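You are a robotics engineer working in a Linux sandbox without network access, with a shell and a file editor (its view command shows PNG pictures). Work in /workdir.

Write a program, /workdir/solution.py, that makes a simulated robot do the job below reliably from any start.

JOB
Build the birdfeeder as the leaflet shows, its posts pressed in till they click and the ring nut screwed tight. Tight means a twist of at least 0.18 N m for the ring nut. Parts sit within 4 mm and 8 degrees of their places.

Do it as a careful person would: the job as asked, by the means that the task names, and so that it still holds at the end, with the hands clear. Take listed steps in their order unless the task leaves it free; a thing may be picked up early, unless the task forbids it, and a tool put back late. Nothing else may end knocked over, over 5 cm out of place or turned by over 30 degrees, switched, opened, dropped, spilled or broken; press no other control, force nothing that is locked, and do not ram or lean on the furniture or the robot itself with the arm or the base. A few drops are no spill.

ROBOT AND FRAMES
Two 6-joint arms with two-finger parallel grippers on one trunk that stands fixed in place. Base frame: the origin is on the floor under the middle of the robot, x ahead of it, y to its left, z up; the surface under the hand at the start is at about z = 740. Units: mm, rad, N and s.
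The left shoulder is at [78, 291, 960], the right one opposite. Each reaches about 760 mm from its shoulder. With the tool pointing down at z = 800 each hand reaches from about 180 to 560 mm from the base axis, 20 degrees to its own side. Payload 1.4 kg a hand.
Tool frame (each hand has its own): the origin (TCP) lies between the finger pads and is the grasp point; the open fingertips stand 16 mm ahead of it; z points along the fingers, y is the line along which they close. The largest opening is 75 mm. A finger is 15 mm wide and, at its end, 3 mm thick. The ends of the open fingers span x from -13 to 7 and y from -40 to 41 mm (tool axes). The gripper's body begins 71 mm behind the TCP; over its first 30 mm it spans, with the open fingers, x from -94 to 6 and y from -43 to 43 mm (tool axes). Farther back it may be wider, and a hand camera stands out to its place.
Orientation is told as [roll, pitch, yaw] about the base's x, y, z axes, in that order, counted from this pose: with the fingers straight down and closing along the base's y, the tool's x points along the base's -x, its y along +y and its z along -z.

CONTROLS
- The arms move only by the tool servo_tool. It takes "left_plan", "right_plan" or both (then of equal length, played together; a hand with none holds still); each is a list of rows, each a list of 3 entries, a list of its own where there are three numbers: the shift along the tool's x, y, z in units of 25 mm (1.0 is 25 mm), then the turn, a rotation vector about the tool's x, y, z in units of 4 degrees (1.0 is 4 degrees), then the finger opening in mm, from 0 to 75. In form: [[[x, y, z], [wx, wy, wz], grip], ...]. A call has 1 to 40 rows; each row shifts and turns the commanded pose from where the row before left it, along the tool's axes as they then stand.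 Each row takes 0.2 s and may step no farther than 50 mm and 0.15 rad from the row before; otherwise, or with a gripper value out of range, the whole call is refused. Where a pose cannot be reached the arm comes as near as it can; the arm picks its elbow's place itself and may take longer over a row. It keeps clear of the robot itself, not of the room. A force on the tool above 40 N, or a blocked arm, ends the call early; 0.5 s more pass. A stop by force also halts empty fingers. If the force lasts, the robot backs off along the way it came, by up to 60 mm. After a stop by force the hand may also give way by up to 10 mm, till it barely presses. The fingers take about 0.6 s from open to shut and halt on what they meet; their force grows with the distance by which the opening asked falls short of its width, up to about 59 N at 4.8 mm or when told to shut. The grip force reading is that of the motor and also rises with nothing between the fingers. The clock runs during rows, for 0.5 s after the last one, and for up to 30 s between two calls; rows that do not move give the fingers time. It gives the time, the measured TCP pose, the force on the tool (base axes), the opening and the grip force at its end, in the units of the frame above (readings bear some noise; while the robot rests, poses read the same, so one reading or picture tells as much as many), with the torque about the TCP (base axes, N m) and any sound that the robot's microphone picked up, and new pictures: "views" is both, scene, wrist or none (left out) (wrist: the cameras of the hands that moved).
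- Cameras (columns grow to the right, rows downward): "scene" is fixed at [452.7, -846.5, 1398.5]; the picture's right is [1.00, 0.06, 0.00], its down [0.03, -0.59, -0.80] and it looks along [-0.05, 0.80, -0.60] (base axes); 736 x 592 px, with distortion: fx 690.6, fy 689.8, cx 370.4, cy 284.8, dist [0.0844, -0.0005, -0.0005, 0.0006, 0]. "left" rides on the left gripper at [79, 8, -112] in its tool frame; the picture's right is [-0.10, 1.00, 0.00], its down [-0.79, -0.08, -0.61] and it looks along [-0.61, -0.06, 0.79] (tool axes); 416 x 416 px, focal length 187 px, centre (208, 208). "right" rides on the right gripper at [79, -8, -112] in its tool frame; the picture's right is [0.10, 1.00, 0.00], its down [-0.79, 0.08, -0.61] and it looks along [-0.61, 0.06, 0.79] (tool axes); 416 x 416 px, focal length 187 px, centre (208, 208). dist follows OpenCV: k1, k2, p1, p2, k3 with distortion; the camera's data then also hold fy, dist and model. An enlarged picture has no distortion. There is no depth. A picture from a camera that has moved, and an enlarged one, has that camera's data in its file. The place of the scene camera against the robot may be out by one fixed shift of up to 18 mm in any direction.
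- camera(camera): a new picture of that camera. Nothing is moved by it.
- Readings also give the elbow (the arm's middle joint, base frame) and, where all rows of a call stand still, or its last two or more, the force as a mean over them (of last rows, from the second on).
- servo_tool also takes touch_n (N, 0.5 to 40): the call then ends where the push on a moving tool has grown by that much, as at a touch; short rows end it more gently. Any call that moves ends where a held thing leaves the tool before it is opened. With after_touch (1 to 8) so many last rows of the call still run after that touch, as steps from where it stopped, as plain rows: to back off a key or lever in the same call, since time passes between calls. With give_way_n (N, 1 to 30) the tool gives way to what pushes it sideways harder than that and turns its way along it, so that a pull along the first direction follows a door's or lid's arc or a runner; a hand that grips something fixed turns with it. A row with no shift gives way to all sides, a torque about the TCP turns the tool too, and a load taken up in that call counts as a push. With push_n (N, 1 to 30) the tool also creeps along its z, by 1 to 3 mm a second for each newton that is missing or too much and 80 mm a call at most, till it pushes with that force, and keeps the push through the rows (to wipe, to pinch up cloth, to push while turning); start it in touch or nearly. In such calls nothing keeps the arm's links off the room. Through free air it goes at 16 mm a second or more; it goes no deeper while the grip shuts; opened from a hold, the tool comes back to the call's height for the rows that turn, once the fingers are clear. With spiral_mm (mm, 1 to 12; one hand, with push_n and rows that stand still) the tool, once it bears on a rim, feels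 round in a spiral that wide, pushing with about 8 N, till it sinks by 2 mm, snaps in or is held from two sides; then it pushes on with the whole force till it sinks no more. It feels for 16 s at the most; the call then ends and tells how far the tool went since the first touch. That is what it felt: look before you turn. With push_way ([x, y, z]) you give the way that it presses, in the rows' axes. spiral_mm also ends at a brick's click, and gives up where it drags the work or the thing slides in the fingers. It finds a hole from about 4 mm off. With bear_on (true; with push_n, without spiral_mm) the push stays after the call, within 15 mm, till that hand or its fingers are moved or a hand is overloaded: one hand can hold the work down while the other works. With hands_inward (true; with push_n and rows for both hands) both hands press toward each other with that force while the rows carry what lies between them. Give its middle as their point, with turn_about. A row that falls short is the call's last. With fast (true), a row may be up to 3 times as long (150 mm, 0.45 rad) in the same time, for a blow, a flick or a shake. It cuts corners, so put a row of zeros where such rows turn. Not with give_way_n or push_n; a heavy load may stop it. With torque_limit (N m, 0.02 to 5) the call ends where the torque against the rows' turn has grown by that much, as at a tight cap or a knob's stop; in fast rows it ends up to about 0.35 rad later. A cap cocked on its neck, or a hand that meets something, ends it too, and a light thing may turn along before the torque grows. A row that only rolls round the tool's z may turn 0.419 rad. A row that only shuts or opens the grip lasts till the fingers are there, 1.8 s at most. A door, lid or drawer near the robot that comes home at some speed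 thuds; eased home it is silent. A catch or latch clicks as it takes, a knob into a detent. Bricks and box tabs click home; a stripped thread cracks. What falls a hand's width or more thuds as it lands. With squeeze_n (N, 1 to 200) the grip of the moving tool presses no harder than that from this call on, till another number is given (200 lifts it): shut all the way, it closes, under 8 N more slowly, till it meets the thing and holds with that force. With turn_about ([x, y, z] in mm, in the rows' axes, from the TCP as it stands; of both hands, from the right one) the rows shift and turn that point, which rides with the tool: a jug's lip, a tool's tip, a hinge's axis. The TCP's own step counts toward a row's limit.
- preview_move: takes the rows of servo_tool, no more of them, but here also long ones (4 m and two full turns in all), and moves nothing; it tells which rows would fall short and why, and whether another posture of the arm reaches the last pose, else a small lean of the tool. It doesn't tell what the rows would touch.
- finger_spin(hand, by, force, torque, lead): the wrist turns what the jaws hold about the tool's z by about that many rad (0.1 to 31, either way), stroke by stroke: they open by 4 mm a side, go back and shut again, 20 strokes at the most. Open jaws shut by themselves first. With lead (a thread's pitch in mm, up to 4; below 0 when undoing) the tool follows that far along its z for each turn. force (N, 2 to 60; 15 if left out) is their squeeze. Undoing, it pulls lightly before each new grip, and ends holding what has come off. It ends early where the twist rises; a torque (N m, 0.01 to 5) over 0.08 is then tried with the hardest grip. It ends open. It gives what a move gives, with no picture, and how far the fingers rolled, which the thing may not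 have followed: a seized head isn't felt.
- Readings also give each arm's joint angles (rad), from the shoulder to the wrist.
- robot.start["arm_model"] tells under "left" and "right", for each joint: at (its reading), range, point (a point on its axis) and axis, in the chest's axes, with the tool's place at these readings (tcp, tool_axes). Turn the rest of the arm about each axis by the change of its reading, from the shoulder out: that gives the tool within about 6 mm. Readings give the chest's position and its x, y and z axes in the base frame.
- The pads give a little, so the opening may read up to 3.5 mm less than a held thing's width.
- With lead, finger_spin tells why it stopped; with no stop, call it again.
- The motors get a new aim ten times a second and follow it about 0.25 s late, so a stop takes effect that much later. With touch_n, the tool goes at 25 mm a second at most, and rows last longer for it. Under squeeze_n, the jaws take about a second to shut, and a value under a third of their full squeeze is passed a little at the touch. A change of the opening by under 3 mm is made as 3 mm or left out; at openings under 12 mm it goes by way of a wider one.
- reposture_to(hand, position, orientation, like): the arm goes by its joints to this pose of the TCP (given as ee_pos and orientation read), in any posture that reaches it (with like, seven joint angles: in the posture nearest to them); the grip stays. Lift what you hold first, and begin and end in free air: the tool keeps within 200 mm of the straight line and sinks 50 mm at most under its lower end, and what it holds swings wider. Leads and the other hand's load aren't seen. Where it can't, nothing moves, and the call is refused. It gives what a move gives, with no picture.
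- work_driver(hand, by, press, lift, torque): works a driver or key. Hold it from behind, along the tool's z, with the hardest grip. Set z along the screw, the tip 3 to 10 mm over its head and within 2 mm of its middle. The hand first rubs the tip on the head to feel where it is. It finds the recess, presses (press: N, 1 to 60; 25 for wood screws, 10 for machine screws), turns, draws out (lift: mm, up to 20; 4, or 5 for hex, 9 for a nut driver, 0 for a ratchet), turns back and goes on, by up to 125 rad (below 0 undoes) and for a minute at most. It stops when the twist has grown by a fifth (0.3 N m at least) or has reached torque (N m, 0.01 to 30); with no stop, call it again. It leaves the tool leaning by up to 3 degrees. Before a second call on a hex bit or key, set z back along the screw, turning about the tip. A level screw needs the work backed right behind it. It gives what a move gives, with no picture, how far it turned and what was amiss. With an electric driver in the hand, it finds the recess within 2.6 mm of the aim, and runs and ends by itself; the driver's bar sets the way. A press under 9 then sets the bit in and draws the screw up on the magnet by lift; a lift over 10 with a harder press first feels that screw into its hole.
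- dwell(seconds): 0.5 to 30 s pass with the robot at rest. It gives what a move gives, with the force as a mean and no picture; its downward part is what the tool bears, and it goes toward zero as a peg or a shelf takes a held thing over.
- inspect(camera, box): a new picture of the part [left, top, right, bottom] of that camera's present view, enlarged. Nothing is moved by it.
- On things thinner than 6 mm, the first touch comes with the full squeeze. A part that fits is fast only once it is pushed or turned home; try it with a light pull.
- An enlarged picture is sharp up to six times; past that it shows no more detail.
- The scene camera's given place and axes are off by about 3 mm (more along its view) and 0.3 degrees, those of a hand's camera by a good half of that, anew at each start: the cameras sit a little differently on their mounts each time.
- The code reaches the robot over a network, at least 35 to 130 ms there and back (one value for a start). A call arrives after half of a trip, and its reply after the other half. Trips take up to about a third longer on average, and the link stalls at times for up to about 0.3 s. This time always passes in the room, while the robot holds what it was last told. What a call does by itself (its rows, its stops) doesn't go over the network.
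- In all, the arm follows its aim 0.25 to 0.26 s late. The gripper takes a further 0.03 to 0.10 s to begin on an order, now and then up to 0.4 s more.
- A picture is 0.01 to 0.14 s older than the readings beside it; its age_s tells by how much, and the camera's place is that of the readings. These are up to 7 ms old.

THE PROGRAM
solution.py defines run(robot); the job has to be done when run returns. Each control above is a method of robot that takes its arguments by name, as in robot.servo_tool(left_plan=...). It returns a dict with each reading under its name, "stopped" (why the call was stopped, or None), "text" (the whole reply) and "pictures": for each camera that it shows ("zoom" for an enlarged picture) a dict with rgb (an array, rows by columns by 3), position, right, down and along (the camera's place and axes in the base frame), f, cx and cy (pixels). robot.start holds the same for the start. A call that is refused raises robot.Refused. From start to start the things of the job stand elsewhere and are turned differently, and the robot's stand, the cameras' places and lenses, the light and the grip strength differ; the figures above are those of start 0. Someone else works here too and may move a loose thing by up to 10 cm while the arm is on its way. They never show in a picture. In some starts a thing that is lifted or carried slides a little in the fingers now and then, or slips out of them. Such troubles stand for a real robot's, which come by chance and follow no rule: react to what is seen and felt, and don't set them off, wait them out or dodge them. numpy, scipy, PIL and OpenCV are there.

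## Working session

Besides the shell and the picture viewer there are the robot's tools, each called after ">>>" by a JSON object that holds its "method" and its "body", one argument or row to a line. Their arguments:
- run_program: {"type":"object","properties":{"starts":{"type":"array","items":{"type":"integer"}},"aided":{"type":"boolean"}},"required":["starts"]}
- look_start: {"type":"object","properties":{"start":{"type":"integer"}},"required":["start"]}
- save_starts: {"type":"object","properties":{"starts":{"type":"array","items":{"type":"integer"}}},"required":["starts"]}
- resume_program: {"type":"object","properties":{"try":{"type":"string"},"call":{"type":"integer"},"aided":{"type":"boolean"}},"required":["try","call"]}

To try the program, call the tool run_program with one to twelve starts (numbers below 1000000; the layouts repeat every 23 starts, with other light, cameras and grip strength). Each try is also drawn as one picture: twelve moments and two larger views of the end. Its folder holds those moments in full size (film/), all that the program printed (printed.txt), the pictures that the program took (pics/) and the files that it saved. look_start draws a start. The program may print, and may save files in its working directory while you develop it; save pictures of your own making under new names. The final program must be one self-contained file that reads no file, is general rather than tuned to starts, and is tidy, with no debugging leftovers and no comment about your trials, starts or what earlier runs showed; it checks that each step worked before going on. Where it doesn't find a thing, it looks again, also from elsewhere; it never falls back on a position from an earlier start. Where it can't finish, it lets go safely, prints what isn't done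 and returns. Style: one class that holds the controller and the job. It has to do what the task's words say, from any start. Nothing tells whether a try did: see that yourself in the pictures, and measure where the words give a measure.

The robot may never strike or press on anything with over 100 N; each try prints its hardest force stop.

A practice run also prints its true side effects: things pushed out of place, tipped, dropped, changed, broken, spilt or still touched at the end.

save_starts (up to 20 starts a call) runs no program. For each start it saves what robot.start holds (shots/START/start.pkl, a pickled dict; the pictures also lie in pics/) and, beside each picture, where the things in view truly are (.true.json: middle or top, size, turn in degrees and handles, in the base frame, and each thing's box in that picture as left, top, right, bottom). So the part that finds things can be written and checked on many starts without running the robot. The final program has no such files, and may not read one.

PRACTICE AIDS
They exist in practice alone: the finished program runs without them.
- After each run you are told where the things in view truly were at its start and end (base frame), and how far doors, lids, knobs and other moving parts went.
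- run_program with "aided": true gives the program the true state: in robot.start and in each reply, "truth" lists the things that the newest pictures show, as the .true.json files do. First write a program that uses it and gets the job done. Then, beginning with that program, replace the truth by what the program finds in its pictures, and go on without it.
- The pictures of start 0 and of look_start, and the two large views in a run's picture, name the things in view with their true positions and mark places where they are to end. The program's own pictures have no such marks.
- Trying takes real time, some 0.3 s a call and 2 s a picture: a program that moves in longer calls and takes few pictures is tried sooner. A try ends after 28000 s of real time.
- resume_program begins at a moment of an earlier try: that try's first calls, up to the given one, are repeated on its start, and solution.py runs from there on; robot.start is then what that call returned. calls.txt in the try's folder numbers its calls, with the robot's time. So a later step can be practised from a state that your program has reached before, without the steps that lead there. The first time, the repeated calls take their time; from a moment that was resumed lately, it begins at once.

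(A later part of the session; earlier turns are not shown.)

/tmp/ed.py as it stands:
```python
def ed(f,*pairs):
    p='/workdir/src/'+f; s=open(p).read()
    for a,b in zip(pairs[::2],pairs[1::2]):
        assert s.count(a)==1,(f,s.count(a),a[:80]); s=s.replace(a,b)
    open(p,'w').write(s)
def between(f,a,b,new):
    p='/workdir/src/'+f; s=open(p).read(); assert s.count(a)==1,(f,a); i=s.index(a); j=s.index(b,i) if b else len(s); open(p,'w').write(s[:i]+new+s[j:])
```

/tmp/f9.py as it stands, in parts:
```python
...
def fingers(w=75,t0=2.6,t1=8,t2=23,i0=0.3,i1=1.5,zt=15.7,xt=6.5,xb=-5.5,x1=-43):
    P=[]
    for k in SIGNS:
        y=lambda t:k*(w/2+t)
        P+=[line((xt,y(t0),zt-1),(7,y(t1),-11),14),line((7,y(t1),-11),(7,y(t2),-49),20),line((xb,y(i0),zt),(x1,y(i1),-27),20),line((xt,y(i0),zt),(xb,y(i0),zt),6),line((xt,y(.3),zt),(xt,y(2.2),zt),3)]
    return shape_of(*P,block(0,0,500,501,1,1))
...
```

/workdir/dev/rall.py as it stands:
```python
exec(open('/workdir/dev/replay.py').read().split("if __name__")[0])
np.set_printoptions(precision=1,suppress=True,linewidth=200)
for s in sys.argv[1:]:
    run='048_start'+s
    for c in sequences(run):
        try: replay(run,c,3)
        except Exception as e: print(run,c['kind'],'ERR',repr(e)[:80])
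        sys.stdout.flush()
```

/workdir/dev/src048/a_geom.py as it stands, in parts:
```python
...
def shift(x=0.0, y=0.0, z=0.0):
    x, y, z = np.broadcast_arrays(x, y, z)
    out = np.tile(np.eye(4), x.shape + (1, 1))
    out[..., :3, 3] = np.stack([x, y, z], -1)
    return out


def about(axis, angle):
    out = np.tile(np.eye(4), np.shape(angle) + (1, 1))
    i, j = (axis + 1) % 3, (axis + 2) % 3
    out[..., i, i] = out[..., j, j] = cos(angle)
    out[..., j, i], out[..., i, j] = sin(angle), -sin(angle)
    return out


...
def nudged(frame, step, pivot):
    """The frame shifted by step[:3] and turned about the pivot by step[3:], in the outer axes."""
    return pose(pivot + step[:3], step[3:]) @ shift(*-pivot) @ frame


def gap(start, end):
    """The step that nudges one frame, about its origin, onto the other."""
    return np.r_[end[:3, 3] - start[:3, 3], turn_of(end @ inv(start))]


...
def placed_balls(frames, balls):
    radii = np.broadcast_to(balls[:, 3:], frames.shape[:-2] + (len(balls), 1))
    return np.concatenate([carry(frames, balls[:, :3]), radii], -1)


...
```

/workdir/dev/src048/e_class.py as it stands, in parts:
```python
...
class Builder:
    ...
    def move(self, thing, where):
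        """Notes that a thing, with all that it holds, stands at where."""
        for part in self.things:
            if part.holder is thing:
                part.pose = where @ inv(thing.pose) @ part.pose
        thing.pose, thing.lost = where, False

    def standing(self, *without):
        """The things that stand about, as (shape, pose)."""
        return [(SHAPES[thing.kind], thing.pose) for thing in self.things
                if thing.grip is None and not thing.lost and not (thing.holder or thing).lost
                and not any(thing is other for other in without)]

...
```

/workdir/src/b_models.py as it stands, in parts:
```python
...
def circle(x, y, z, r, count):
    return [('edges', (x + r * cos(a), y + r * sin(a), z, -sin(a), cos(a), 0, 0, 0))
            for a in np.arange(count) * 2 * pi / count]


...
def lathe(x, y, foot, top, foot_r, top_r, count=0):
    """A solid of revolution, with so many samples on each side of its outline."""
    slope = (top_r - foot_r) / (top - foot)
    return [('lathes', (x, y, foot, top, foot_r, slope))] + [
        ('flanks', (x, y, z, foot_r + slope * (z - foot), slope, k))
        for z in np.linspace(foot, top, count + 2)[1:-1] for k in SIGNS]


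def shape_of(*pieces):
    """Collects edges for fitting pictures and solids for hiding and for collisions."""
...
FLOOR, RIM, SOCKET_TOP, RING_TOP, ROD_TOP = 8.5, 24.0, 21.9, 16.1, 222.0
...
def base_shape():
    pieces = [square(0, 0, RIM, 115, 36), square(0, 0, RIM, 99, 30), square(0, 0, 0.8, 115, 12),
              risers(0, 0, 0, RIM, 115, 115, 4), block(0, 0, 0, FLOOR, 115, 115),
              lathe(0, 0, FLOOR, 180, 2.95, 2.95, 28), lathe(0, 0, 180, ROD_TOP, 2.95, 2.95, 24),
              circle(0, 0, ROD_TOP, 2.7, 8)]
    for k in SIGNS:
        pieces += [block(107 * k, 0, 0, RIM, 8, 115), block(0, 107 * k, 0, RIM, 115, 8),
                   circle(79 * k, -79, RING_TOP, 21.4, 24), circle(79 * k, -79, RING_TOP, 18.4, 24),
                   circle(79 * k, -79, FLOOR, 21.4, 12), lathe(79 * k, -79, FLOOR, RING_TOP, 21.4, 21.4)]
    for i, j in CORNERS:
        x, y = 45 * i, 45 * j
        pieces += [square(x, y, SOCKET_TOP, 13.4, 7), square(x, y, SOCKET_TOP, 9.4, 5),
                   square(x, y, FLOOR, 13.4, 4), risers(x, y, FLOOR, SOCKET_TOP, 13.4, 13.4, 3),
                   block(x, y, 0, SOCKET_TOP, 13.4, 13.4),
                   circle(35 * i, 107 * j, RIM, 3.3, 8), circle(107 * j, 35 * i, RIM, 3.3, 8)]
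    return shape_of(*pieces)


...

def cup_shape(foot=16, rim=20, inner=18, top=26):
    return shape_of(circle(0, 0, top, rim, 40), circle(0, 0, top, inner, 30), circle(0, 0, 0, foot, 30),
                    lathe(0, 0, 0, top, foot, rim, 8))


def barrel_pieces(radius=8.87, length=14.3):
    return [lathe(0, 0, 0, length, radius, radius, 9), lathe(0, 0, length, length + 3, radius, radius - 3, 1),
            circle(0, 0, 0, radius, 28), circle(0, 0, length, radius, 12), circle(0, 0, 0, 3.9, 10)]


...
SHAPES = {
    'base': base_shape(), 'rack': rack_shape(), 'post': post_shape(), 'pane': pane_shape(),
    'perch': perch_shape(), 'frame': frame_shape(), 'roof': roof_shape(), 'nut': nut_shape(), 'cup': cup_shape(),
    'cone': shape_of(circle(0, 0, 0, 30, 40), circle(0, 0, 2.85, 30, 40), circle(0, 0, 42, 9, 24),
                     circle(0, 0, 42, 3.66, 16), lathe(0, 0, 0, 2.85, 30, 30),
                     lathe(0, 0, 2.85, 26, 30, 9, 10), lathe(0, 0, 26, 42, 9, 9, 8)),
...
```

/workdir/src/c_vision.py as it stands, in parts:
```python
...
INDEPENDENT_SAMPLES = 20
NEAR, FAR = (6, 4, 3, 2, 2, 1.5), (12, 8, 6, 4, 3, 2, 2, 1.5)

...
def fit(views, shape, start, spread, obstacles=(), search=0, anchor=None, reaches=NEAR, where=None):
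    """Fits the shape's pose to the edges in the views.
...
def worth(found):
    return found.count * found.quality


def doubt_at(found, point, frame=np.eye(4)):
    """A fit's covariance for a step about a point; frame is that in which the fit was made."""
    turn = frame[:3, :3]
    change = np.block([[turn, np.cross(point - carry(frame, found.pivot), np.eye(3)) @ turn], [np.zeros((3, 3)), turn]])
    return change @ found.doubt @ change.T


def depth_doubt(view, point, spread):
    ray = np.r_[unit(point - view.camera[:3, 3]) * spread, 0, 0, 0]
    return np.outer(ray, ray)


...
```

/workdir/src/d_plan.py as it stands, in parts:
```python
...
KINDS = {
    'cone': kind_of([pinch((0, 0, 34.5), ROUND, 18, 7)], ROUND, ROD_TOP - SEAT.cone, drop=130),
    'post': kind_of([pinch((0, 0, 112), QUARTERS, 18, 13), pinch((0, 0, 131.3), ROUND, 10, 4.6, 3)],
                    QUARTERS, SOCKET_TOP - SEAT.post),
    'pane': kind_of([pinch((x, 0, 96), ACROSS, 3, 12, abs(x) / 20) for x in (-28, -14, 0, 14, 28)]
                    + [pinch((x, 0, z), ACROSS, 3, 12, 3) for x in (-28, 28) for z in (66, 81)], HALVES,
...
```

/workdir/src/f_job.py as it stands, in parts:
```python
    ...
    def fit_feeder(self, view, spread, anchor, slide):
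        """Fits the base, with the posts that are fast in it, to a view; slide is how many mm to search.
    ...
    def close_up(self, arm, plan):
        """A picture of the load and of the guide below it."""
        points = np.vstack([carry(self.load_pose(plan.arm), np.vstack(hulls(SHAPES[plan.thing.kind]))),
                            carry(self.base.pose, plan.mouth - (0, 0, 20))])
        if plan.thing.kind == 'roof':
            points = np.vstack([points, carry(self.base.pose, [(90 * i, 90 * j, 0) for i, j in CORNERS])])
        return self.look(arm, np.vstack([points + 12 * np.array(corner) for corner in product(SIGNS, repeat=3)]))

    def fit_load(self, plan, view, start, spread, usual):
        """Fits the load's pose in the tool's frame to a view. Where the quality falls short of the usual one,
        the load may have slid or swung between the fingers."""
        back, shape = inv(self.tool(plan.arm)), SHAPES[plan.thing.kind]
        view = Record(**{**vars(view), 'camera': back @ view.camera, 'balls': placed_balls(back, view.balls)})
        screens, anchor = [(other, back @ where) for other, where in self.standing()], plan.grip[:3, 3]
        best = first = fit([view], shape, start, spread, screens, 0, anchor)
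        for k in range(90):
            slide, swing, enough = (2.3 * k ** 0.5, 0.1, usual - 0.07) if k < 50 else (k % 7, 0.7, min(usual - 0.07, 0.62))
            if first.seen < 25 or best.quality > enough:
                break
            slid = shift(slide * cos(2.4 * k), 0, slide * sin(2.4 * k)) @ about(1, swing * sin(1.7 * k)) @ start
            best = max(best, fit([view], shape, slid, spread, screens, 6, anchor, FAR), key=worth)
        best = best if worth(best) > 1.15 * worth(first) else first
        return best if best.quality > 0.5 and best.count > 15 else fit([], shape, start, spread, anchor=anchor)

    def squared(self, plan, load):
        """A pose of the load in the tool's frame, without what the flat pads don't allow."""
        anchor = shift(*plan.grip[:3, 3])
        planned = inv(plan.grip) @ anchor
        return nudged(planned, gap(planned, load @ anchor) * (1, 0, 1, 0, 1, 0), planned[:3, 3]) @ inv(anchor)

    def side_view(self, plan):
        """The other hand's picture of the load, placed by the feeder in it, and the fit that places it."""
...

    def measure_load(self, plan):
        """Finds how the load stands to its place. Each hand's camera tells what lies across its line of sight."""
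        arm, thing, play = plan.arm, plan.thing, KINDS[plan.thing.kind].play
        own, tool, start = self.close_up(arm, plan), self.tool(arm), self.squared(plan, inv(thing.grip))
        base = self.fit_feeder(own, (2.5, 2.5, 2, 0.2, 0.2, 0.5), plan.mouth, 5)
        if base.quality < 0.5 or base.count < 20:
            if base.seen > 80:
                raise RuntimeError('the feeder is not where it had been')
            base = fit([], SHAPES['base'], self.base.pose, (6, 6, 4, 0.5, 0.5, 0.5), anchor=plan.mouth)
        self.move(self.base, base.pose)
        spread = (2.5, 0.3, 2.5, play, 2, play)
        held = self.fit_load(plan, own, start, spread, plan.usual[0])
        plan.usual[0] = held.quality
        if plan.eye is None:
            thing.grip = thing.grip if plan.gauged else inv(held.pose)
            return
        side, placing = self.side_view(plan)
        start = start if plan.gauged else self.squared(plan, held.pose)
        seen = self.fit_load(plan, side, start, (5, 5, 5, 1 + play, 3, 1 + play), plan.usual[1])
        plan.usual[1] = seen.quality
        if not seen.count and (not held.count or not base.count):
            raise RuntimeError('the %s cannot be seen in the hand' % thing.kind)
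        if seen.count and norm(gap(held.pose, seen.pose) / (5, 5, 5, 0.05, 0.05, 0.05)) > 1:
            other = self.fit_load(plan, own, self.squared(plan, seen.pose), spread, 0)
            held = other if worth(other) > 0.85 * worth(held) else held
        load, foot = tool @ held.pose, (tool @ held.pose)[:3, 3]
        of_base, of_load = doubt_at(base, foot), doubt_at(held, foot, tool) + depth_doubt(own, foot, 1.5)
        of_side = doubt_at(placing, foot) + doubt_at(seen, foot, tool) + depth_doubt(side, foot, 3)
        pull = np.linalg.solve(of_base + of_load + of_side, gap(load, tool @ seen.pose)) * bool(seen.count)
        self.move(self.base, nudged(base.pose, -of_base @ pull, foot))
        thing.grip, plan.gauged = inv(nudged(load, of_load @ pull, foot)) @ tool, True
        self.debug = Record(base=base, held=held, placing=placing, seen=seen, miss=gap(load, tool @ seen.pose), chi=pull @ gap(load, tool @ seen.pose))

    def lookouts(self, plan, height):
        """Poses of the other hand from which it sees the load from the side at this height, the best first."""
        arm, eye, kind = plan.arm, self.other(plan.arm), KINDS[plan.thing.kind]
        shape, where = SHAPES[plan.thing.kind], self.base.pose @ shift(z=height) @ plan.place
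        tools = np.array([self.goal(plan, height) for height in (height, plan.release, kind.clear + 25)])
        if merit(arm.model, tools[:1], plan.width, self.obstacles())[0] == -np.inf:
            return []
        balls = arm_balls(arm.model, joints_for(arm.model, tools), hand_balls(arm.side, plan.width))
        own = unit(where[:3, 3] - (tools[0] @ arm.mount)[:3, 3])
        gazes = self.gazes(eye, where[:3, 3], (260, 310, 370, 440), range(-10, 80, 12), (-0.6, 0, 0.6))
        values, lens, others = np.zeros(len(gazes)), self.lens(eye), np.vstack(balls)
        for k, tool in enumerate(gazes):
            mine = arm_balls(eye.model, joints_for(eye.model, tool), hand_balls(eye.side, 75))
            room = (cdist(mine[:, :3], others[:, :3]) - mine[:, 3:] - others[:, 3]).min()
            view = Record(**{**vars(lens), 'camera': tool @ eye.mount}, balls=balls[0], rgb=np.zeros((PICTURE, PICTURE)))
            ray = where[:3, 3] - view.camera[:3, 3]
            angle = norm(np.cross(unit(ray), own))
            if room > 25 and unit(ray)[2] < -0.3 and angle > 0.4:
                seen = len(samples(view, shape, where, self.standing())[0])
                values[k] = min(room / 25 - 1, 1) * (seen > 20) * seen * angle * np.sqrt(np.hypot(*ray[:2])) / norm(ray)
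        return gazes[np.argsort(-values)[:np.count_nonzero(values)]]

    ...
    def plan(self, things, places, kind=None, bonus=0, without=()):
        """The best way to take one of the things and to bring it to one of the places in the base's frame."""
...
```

```bash
cd /workdir && cat > /tmp/e2.py <<'EOF'
exec(open('/workdir/dev/ed.py').read())
between('b_models.py','def cup_shape(','def barrel_pieces(','''def cup_shape(foot=16.9, rim=19.9, top=25.9):
    return shape_of(circle(0, 0, top, rim, 40), circle(0, 0, top + 1, rim - 1.6, 16), circle(0, 0, 0, foot, 30),
                    lathe(0, 0, 0, top, foot, rim, 10), lathe(0, 0, top, top + 1, rim, rim - 1.6))


''')
ed('b_models.py','''lathe(0, 0, 180, ROD_TOP, 2.95, 2.95, 24),
              circle(0, 0, ROD_TOP, 2.7, 8)]''','''lathe(0, 0, 180, ROD_TOP - 0.8, 2.95, 2.95, 24),
              circle(0, 0, ROD_TOP, 2.2, 16)]''')
between('f_job.py','    def fit_load(','    def squared(','''    def fit_load(self, plan, view, start, spread, usual, reaches=NEAR):
        """Fits the load's pose in the tool's frame to a view. Where the quality falls short of the usual one,
        the load may have slid or swung between the fingers."""
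        back, shape = inv(self.tool(plan.arm)), SHAPES[plan.thing.kind]
        view = Record(**{**vars(view), 'camera': back @ view.camera, 'balls': placed_balls(back, view.balls)})
        screens, anchor = [(other, back @ where) for other, where in self.standing()], plan.grip[:3, 3]
        best = first = fit([view], shape, start, spread, screens, 0, anchor, reaches)
        for k in range(90):
            slide, swing, enough = (2.3 * k ** 0.5, 0.1, usual - 0.07) if k < 50 else (k % 7, 0.7, min(usual - 0.07, 0.62))
            if first.seen < 25 or best.quality > enough:
                break
            slid = shift(slide * cos(2.4 * k), 0, slide * sin(2.4 * k)) @ about(1, swing * sin(1.7 * k)) @ start
            best = max(best, fit([view], shape, slid, spread, screens, 6, anchor, FAR), key=worth)
        best = best if worth(best) > 1.15 * worth(first) else first
        return best if best.quality > 0.5 and best.count > 15 else fit([], shape, start, spread, anchor=anchor)

''')
between('f_job.py','    def measure_load(','    def lookouts(','''    def measure_load(self, plan):
        """Finds how the load stands to its place. Each hand's camera tells what lies across its line of sight."""
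        arm, thing, play = plan.arm, plan.thing, KINDS[plan.thing.kind].play
        own, tool, start = self.close_up(arm, plan), self.tool(arm), self.squared(plan, inv(thing.grip))
        base = self.fit_feeder(own, (2.5, 2.5, 2, 0.2, 0.2, 0.5), plan.mouth, 5)
        if base.quality < 0.5 or base.count < 20:
            if base.seen > 80:
                raise RuntimeError('the feeder is not where it had been')
            base = fit([], SHAPES['base'], self.base.pose, (6, 6, 4, 0.5, 0.5, 0.5), anchor=plan.mouth)
        self.move(self.base, base.pose)
        spread = (2.5, 0.3, 2.5, play, 2, play)
        held = self.fit_load(plan, own, start, spread, plan.usual[0], CLOSE if plan.gauged else NEAR)
        if plan.eye is None:
            if not plan.gauged or norm(gap(start, held.pose)[:3]) > 4:
                thing.grip = inv(held.pose)
            plan.usual[0] = held.quality
            return
        side, placing = self.side_view(plan)
        seen = self.fit_load(plan, side, start if plan.gauged else self.squared(plan, held.pose),
                             (5, 5, 5, 1 + play, 3, 1 + play), plan.usual[1])
        if not seen.count and (not held.count or not base.count):
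            raise RuntimeError('the %s cannot be seen in the hand' % thing.kind)
        foot = (tool @ seen.pose)[:3, 3]
        of_base, of_side = doubt_at(base, foot), doubt_at(placing, foot) + doubt_at(seen, foot, tool) + depth_doubt(side, foot, 3)

        def joint(held):
            of_load, miss = doubt_at(held, foot, tool) + depth_doubt(own, foot, 1.5), gap(tool @ held.pose, tool @ seen.pose)
            pull = np.linalg.solve(of_base + of_load + of_side, miss) * bool(seen.count)
            return Record(held=held, base=nudged(base.pose, -of_base @ pull, foot), discord=pull @ miss,
                          load=nudged(tool @ held.pose, of_load @ pull, foot))

        options = [joint(held)]
        if options[0].discord > 8:
            options += [joint(self.fit_load(plan, own, self.squared(plan, pose), spread, 0, CLOSE))
                        for pose in (start, seen.pose, inv(tool) @ options[0].load)]
        best = max(options, key=lambda option: worth(option.held) / (worth(held) + 1) - option.discord / 80)
        self.move(self.base, best.base)
        thing.grip, plan.gauged, plan.usual = inv(best.load) @ tool, True, [best.held.quality, seen.quality]
        self.debug = Record(base=base, held=best.held, placing=placing, seen=seen, miss=gap(tool @ best.held.pose, tool @ seen.pose), chi=best.discord)

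''')
ed('c_vision.py',"NEAR, FAR = (6, 4, 3, 2, 2, 1.5),","CLOSE, NEAR, FAR = (2.5, 2, 1.5), (6, 4, 3, 2, 2, 1.5),")
EOF
python3 /tmp/e2.py && python3 dev/replay.py 2:cup:798:3 2:cup:832:3 0:cup:568:3 1:cup:534:3 7:post:196:3 8:post:384:4 10:post:185:3 4:nut::3 11:post:300:2 6:perch:617:3 2>&1 | cut -c1-200
```

```text
_start2 cup 797 new [-3.3  4.  36.2] old [-3.1  3.8 35.8] G [-0.8 -0.4 -1.9  0.5 -0.4 -0.3] q 0.83/75 0.84/41|0.84/150 0.85/53 miss [ 0.3  5.1 -1.9] chi 4  2.0s
_start2 cup 800 new [-1.5 -0.2 24.4] old [-1.4 -0.3 24.1] G [-0.8 -0.3 -2.   0.4 -0.3  0.3] q 0.85/62 0.80/39|0.88/150 0.80/52 miss [ 0.7  4.2 -1.9] chi 4  0.2s
_start2 cup 803 new [-0.4 -0.1 19. ] old [-0.5  0.2 18.8] G [-0.6 -0.2 -2.3  0.5 -0.3  0.3] q 0.89/68 0.72/34|0.87/142 0.86/54 miss [ 0.7  3.8 -2.1] chi 2 try [0.31 2.31 2.07] IN 0.2s
_start2 cup 831 new [-0.7  6.  33.3] old [-1.2  6.  35. ] G [-1.1 -0.4  1.6  0.4  2.9  0.1] q 0.77/110 0.86/38|0.96/108 0.81/30 miss [12.6 10.3 -3.1] chi 31  3.1s
_start2 cup 834 new [ 3.   1.1 25. ] old [ 2.3  1.5 25.2] G [-0.6 -0.1  0.4  0.8  3.2 -0.2] q 0.83/101 0.74/32|0.95/94 0.76/22 miss [ 7.4  6.4 -1.4] chi 22  1.7s
_start2 cup 837 new [ 1.3 -2.2 16.5] old [ 0.7 -2.  15.2] G [-0.1 -0.1 -0.5  0.5  3.   0. ] q 0.80/75 0.65/28|0.92/59 0.00/0 miss [ 0.3 -0.3 -0.9] chi 0  0.5s
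_start0 cup 565 new [ 4.   2.  40.1] old [ 3.3  2.  40. ] G [-5.8 -0.6 -0.3 -4.3 -0.6  0.3] q 0.89/180 0.62/39|0.98/172 0.91/50 miss [-1.1 11.6 -0. ] chi 60  2.8s
_start0 cup 568 new [-0.3 -1.9 24. ] old [-0.7 -1.2 23.2] G [-6.8 -0.3 -0.6 -3.3  1.3  0.1] q 0.96/145 0.57/34|0.96/150 0.91/50 miss [ 0.6  7.1 -2.8] chi 34  0.3s
_start0 cup 571 new [-0.1  0.1 19.4] old [-0.1  0.8 18.8] G [-6.8 -0.3 -0.5 -3.1  1.5  0.6] q 0.92/132 0.53/31|0.95/147 0.89/50 miss [ 1.   6.5 -3.1] chi 33 try [ 0.15 -0.08  1.99] IN 0.3s
_start1 cup 533 new [ 4.6  9.5 34.5] old [ 5.  10.  34.4] G [-4.2  0.   7.3 -1.7 -0.1  1.2] q 0.91/322 0.75/45|0.86/139 0.91/52 miss [-0.7  6.8 -0.6] chi 18  1.8s
_start1 cup 536 new [ 1.8 -0.1 25.3] old [ 1.5  0.1 24.9] G [-4.2 -0.1  7.8 -1.1 -0.1  1.7] q 0.88/217 0.75/45|0.92/119 0.86/50 miss [ 1.   4.1 -0.8] chi 6  0.3s
_start1 cup 539 new [ 0.1 -1.6 18.5] old [ 0.1 -2.  17.9] G [-4.5 -0.3  7.9 -2.9 -0.1  0.6] q 0.82/155 0.72/43|0.94/94 0.79/46 miss [-1.   7.2 -1. ] chi 50  0.7s
_start7 post 196 new [ 0.1  1.4 33.6] old [ 0.1  1.3 33.6] G [-2.4  0.2  0.5 -0.1 -0.3  0.2] q 0.96/322 0.88/97|0.98/299 0.94/119 miss [0.7 1.1 0.4] chi 1  0.4s
_start7 post 199 new [ 0.2  0.1 23.4] old [ 0.2  0.1 23.5] G [-2.4  0.2  0.8 -0.1 -0.3  0.2] q 0.96/353 0.82/90|0.99/275 0.89/114 miss [0.4 0.9 0.2] chi 0  0.2s
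_start7 post 202 new [-0.1 -0.2 16.9] old [-0.3 -0.2 16.8] G [-2.4  0.2  0.7 -0.1 -0.4  0.2] q 0.96/369 0.81/90|0.98/245 0.90/114 miss [ 0.7  1.  -0. ] chi 0 try [ 1.21 -0.54  8.26] IN 0.2s
_start8 post 377 new [ 0.5  1.8 33.2] old [ 0.5  1.7 33.3] G [-0.4  0.1 -0.8 -0.3  0.4  0.1] q 0.95/394 0.81/91|0.91/290 0.90/95 miss [-0.1 -0.5 -0.3] chi 0  1.9s
_start8 post 380 new [ 0.8 -0.7 18.7] old [ 0.8 -0.8 18.7] G [-0.4  0.  -0.8 -0.3  0.5  0.2] q 0.95/375 0.81/92|0.92/262 0.89/98 miss [-0.1 -0.1 -0. ] chi 0  0.2s
_start8 post 383 new [ 0.1  0.2 16. ] old [ 0.2  0.  16.1] G [-0.5  0.  -0.8 -0.2  0.5  0.1] q 0.93/369 0.74/84|0.91/256 0.91/99 miss [-0.1 -0.8  0.3] chi 1 try [-0.47  0.44 12.5 ] 0.3s
_start8 post 388 new [ 0.2 -0.8 17.9] old [ 0.1 -0.9 17.9] G [-0.4  0.  -0.8 -0.3  0.4  0.1] q 0.94/365 0.80/91|0.90/259 0.86/96 miss [-0.3 -0.  -0. ] chi 1  0.2s
start10 post 184 new [14.5 -2.2 27. ] old [13.3 -2.  36.7] G [ 7.4 -0.1  5.2  0.1 -6.5  0.1] q 0.95/310 0.87/102|0.97/227 0.88/110 miss [ 0.6  1.  -0.4] chi 3  1.9s
start10 post 188 new [ 3.1  1.6 15. ] old [ 2.4  1.7 24.9] G [ 7.8 -0.1  4.7  0.1 -6.9 -0. ] q 0.95/360 0.89/105|0.97/185 0.91/107 miss [-0.   0.9  0.4] chi 0  0.2s
start10 post 191 new [ 3.7  1.  14.4] old [ 2.6  1.2 28. ] G [ 7.6 -0.1  4.3  0.1 -6.2 -0.1] q 0.95/353 0.87/90|0.98/184 0.91/107 miss [0.  2.4 0.4] chi 3  0.2s
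_start4 nut 964 new [ 1.7 -3.4 21.6] old [ 1.8 -2.9 22.1] G [ 0.2 -0.3 -1.1  0.3  1.9 -1.2] q 0.78/42 0.83/95|0.91/49 0.80/57 miss [-1.4 -0.8  0.9] chi 7  3.5s
_start4 nut 967 new [ 1.6 -0.6 14.7] old [ 1.8 -0.3 14.5] G [ 1.2 -0.1 -2.8  1.5  1.5 -0.5] q 0.95/39 0.82/96|0.83/43 0.75/61 miss [ 1.5 -2.6 -0. ] chi 19  0.3s
_start4 nut 970 new [ 0.8 -0.2  7.3] old [ 0.8 -0.3  7.7] G [ 0.6 -0.1 -1.8  1.5  1.4 -0.6] q 0.81/38 0.77/90|0.72/110 0.77/54 miss [-0.4 -1.   0.8] chi 2  0.3s
start11 post 299 new [-0.2  1.1 33.2] old [-0.1  1.  33.4] G [ 0.2  0.1 -1.3  0.3 -0.3 -0.1] q 0.93/494 0.71/95|0.84/361 0.88/82 miss [-0.9 -2.3 -0.5] chi 2  2.5s
start11 post 302 new [ 0.4  0.6 23. ] old [ 0.6  0.4 23.1] G [-0.   0.  -1.2  0.3 -0.3 -0.1] q 0.92/443 0.79/103|0.84/330 0.83/77 miss [-0.6 -1.  -0.8] chi 2  0.2s
_start6 perch 614 new [ 0.8  0.5 36.3] old [ 0.7 -0.1 36.5] G [ 1.3  0.  -2.3 -0.7 -1.5 -0.4] q 0.85/202 1.00/61|0.97/86 0.94/102 miss [ 1.8 -2.3  0.2] chi 10  0.2s
_start6 perch 617 new [ 2.  -2.  22.7] old [ 3.6 -2.7 23.1] G [ 1.5  0.  -2.6 -0.8 -1.5 -0.4] q 0.86/183 1.00/61|0.97/71 0.89/97 miss [ 2.2 -2.   0.6] chi 21  0.2s
_start6 perch 620 new [-1.2 -0.4 17.3] old [-0.5 -0.9 17.7] G [ 1.3  0.1 -2.3 -0.7 -1.3 -0.3] q 0.86/174 1.00/61|0.91/64 0.85/93 miss [ 2.  -1.6  0.6] chi 14  0.2s
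```

```bash
cd /workdir && grep -h "lag \[" runs/048_start{0,1,3,4,6,7,11}/log.txt | grep "step<" | sed -E 's/.*lag \[([^]]*)\].*/\1/' | python3 -c "
import sys,numpy as np
a=np.array([l.split() for l in sys.stdin],float); n=np.linalg.norm(a,axis=1); print(len(n),np.percentile(n,[50,90,99,100]))"; grep -h "  placed" runs/048_start*/log.txt | sed -E 's/.*placed (\w+) (\w+) q([0-9.]+) ([0-9]+) \[([^]]*)\].*/\1 \2 \3 \4 \5/' | python3 -c "
import sys,numpy as np,collections
d=collections.defaultdict(list)
for l in sys.stdin:
    p=l.split(); d[p[0],p[1]].append([float(p[2]),float(p[3]),np.linalg.norm(np.array(p[4:7],float)),np.linalg.norm(np.array(p[7:],float))])
for k,v in sorted(d.items()): v=np.array(v); print(k,len(v),'q',np.percentile(v[:,0],[0,10,50]).round(2),'n',np.percentile(v[:,1],[0,10,50]).round(),'d',np.percentile(v[:,2],[50,90,100]).round(1),'a',v[:,3].max().round(1))"
```

```text
384 [ 2.7965435   4.98779463 11.35297861 11.62367412]
('cone', 'own') 11 q [0.   0.   0.96] n [ 0.  0. 44.] d [0.7 1.8 1.9] a 0.3
('cone', 'side') 11 q [0. 0. 0.] n [0. 0. 0.] d [0.  1.9 3.1] a 0.7
('cup', 'own') 17 q [0.57 0.6  0.71] n [ 8. 35. 50.] d [1.8 3.  4.3] a 1.0
('cup', 'side') 15 q [0.53 0.59 0.64] n [42. 47. 52.] d [1.  1.4 1.6] a 0.8
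('frame', 'own') 6 q [0.96 0.96 0.97] n [181. 192. 214.] d [1.  1.6 2. ] a 0.4
('frame', 'side') 6 q [0.95 0.95 0.96] n [238. 246. 260.] d [1.  1.4 1.5] a 0.5
('nut', 'own') 3 q [0.69 0.7  0.72] n [51. 56. 76.] d [0.9 2.9 3.4] a 1.2
('nut', 'side') 3 q [0.69 0.69 0.71] n [59. 61. 67.] d [1.5 3.1 3.5] a 1.3
('pane', 'own') 36 q [0.   0.72 0.91] n [ 0. 10. 24.] d [0.5 1.1 2.4] a 1.5
('pane', 'side') 36 q [0.7  0.85 0.94] n [26. 28. 41.] d [1.  1.3 1.8] a 0.5
('perch', 'own') 27 q [0.74 0.8  0.93] n [53. 57. 68.] d [2.2 3.2 4.1] a 1.1
('perch', 'side') 24 q [0.81 0.87 0.93] n [56. 70. 80.] d [1.6 2.7 2.9] a 0.6
('post', 'own') 37 q [0.65 0.77 0.83] n [ 81. 103. 129.] d [1.5 2.1 2.9] a 1.4
('post', 'side') 37 q [0.62 0.78 0.86] n [ 93. 110. 129.] d [0.7 1.7 5.2] a 1.7
('roof', 'own') 6 q [0.83 0.84 0.86] n [110. 111. 118.] d [2.7 3.5 3.6] a 1.9
('roof', 'side') 6 q [0.84 0.89 0.94] n [180. 183. 210.] d [1.  2.  2.8] a 2.1
('washer', 'own') 6 q [0.78 0.8  0.88] n [35. 36. 41.] d [1.4 1.7 1.8] a 0.8
('washer', 'side') 6 q [0.89 0.92 0.95] n [44. 44. 44.] d [0.8 1.4 1.5] a 0.3
```

```bash
cd /workdir && grep -n "def \|debug" src/f_job.py | cut -c1-130 && grep -n "def cup_shape" -A3 src/b_models.py && pgrep -f rall.py
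```

```text
4:    def measure(self, arm, thing):
24:    def fit_feeder(self, view, spread, anchor, slide):
37:    def base_seen(self, arm, point):
45:    def load_pose(self, arm):
48:    def close_up(self, arm, plan):
56:    def fit_load(self, plan, view, start, spread, usual, reaches=NEAR):
72:    def squared(self, plan, load):
78:    def side_view(self, plan):
91:    def measure_load(self, plan):
116:        def joint(held):
129:        self.debug = Record(base=base, held=best.held, placing=placing, seen=seen, miss=gap(tool @ best.held.pose, tool @ seen
131:    def lookouts(self, plan, height):
153:    def watch(self, plan, gazes):
167:    def plan(self, things, places, kind=None, bonus=0, without=()):
185:    def free_spots(self, thing):
196:    def plan_relay(self, thing, places):
210:    def approach(self, plan):
231:    def take(self, plan):
245:    def holding(self, plan):
249:    def goal(self, plan, height):
253:    def offset(self, plan):
257:    def line_up(self, plan):
276:    def enter(self, plan):
292:    def lower(self, plan):
302:    def press(self, plan, clicks):
313:    def let_go(self, plan, holder):
321:    def set_down(self, plan):
170:def cup_shape(foot=16.9, rim=19.9, top=25.9):
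171-    return shape_of(circle(0, 0, top, rim, 40), circle(0, 0, top + 1, rim - 1.6, 16), circle(0, 0, 0, foot, 30),
172-                    lathe(0, 0, 0, top, foot, rim, 10), lathe(0, 0, top, top + 1, rim, rim - 1.6))
173-
```

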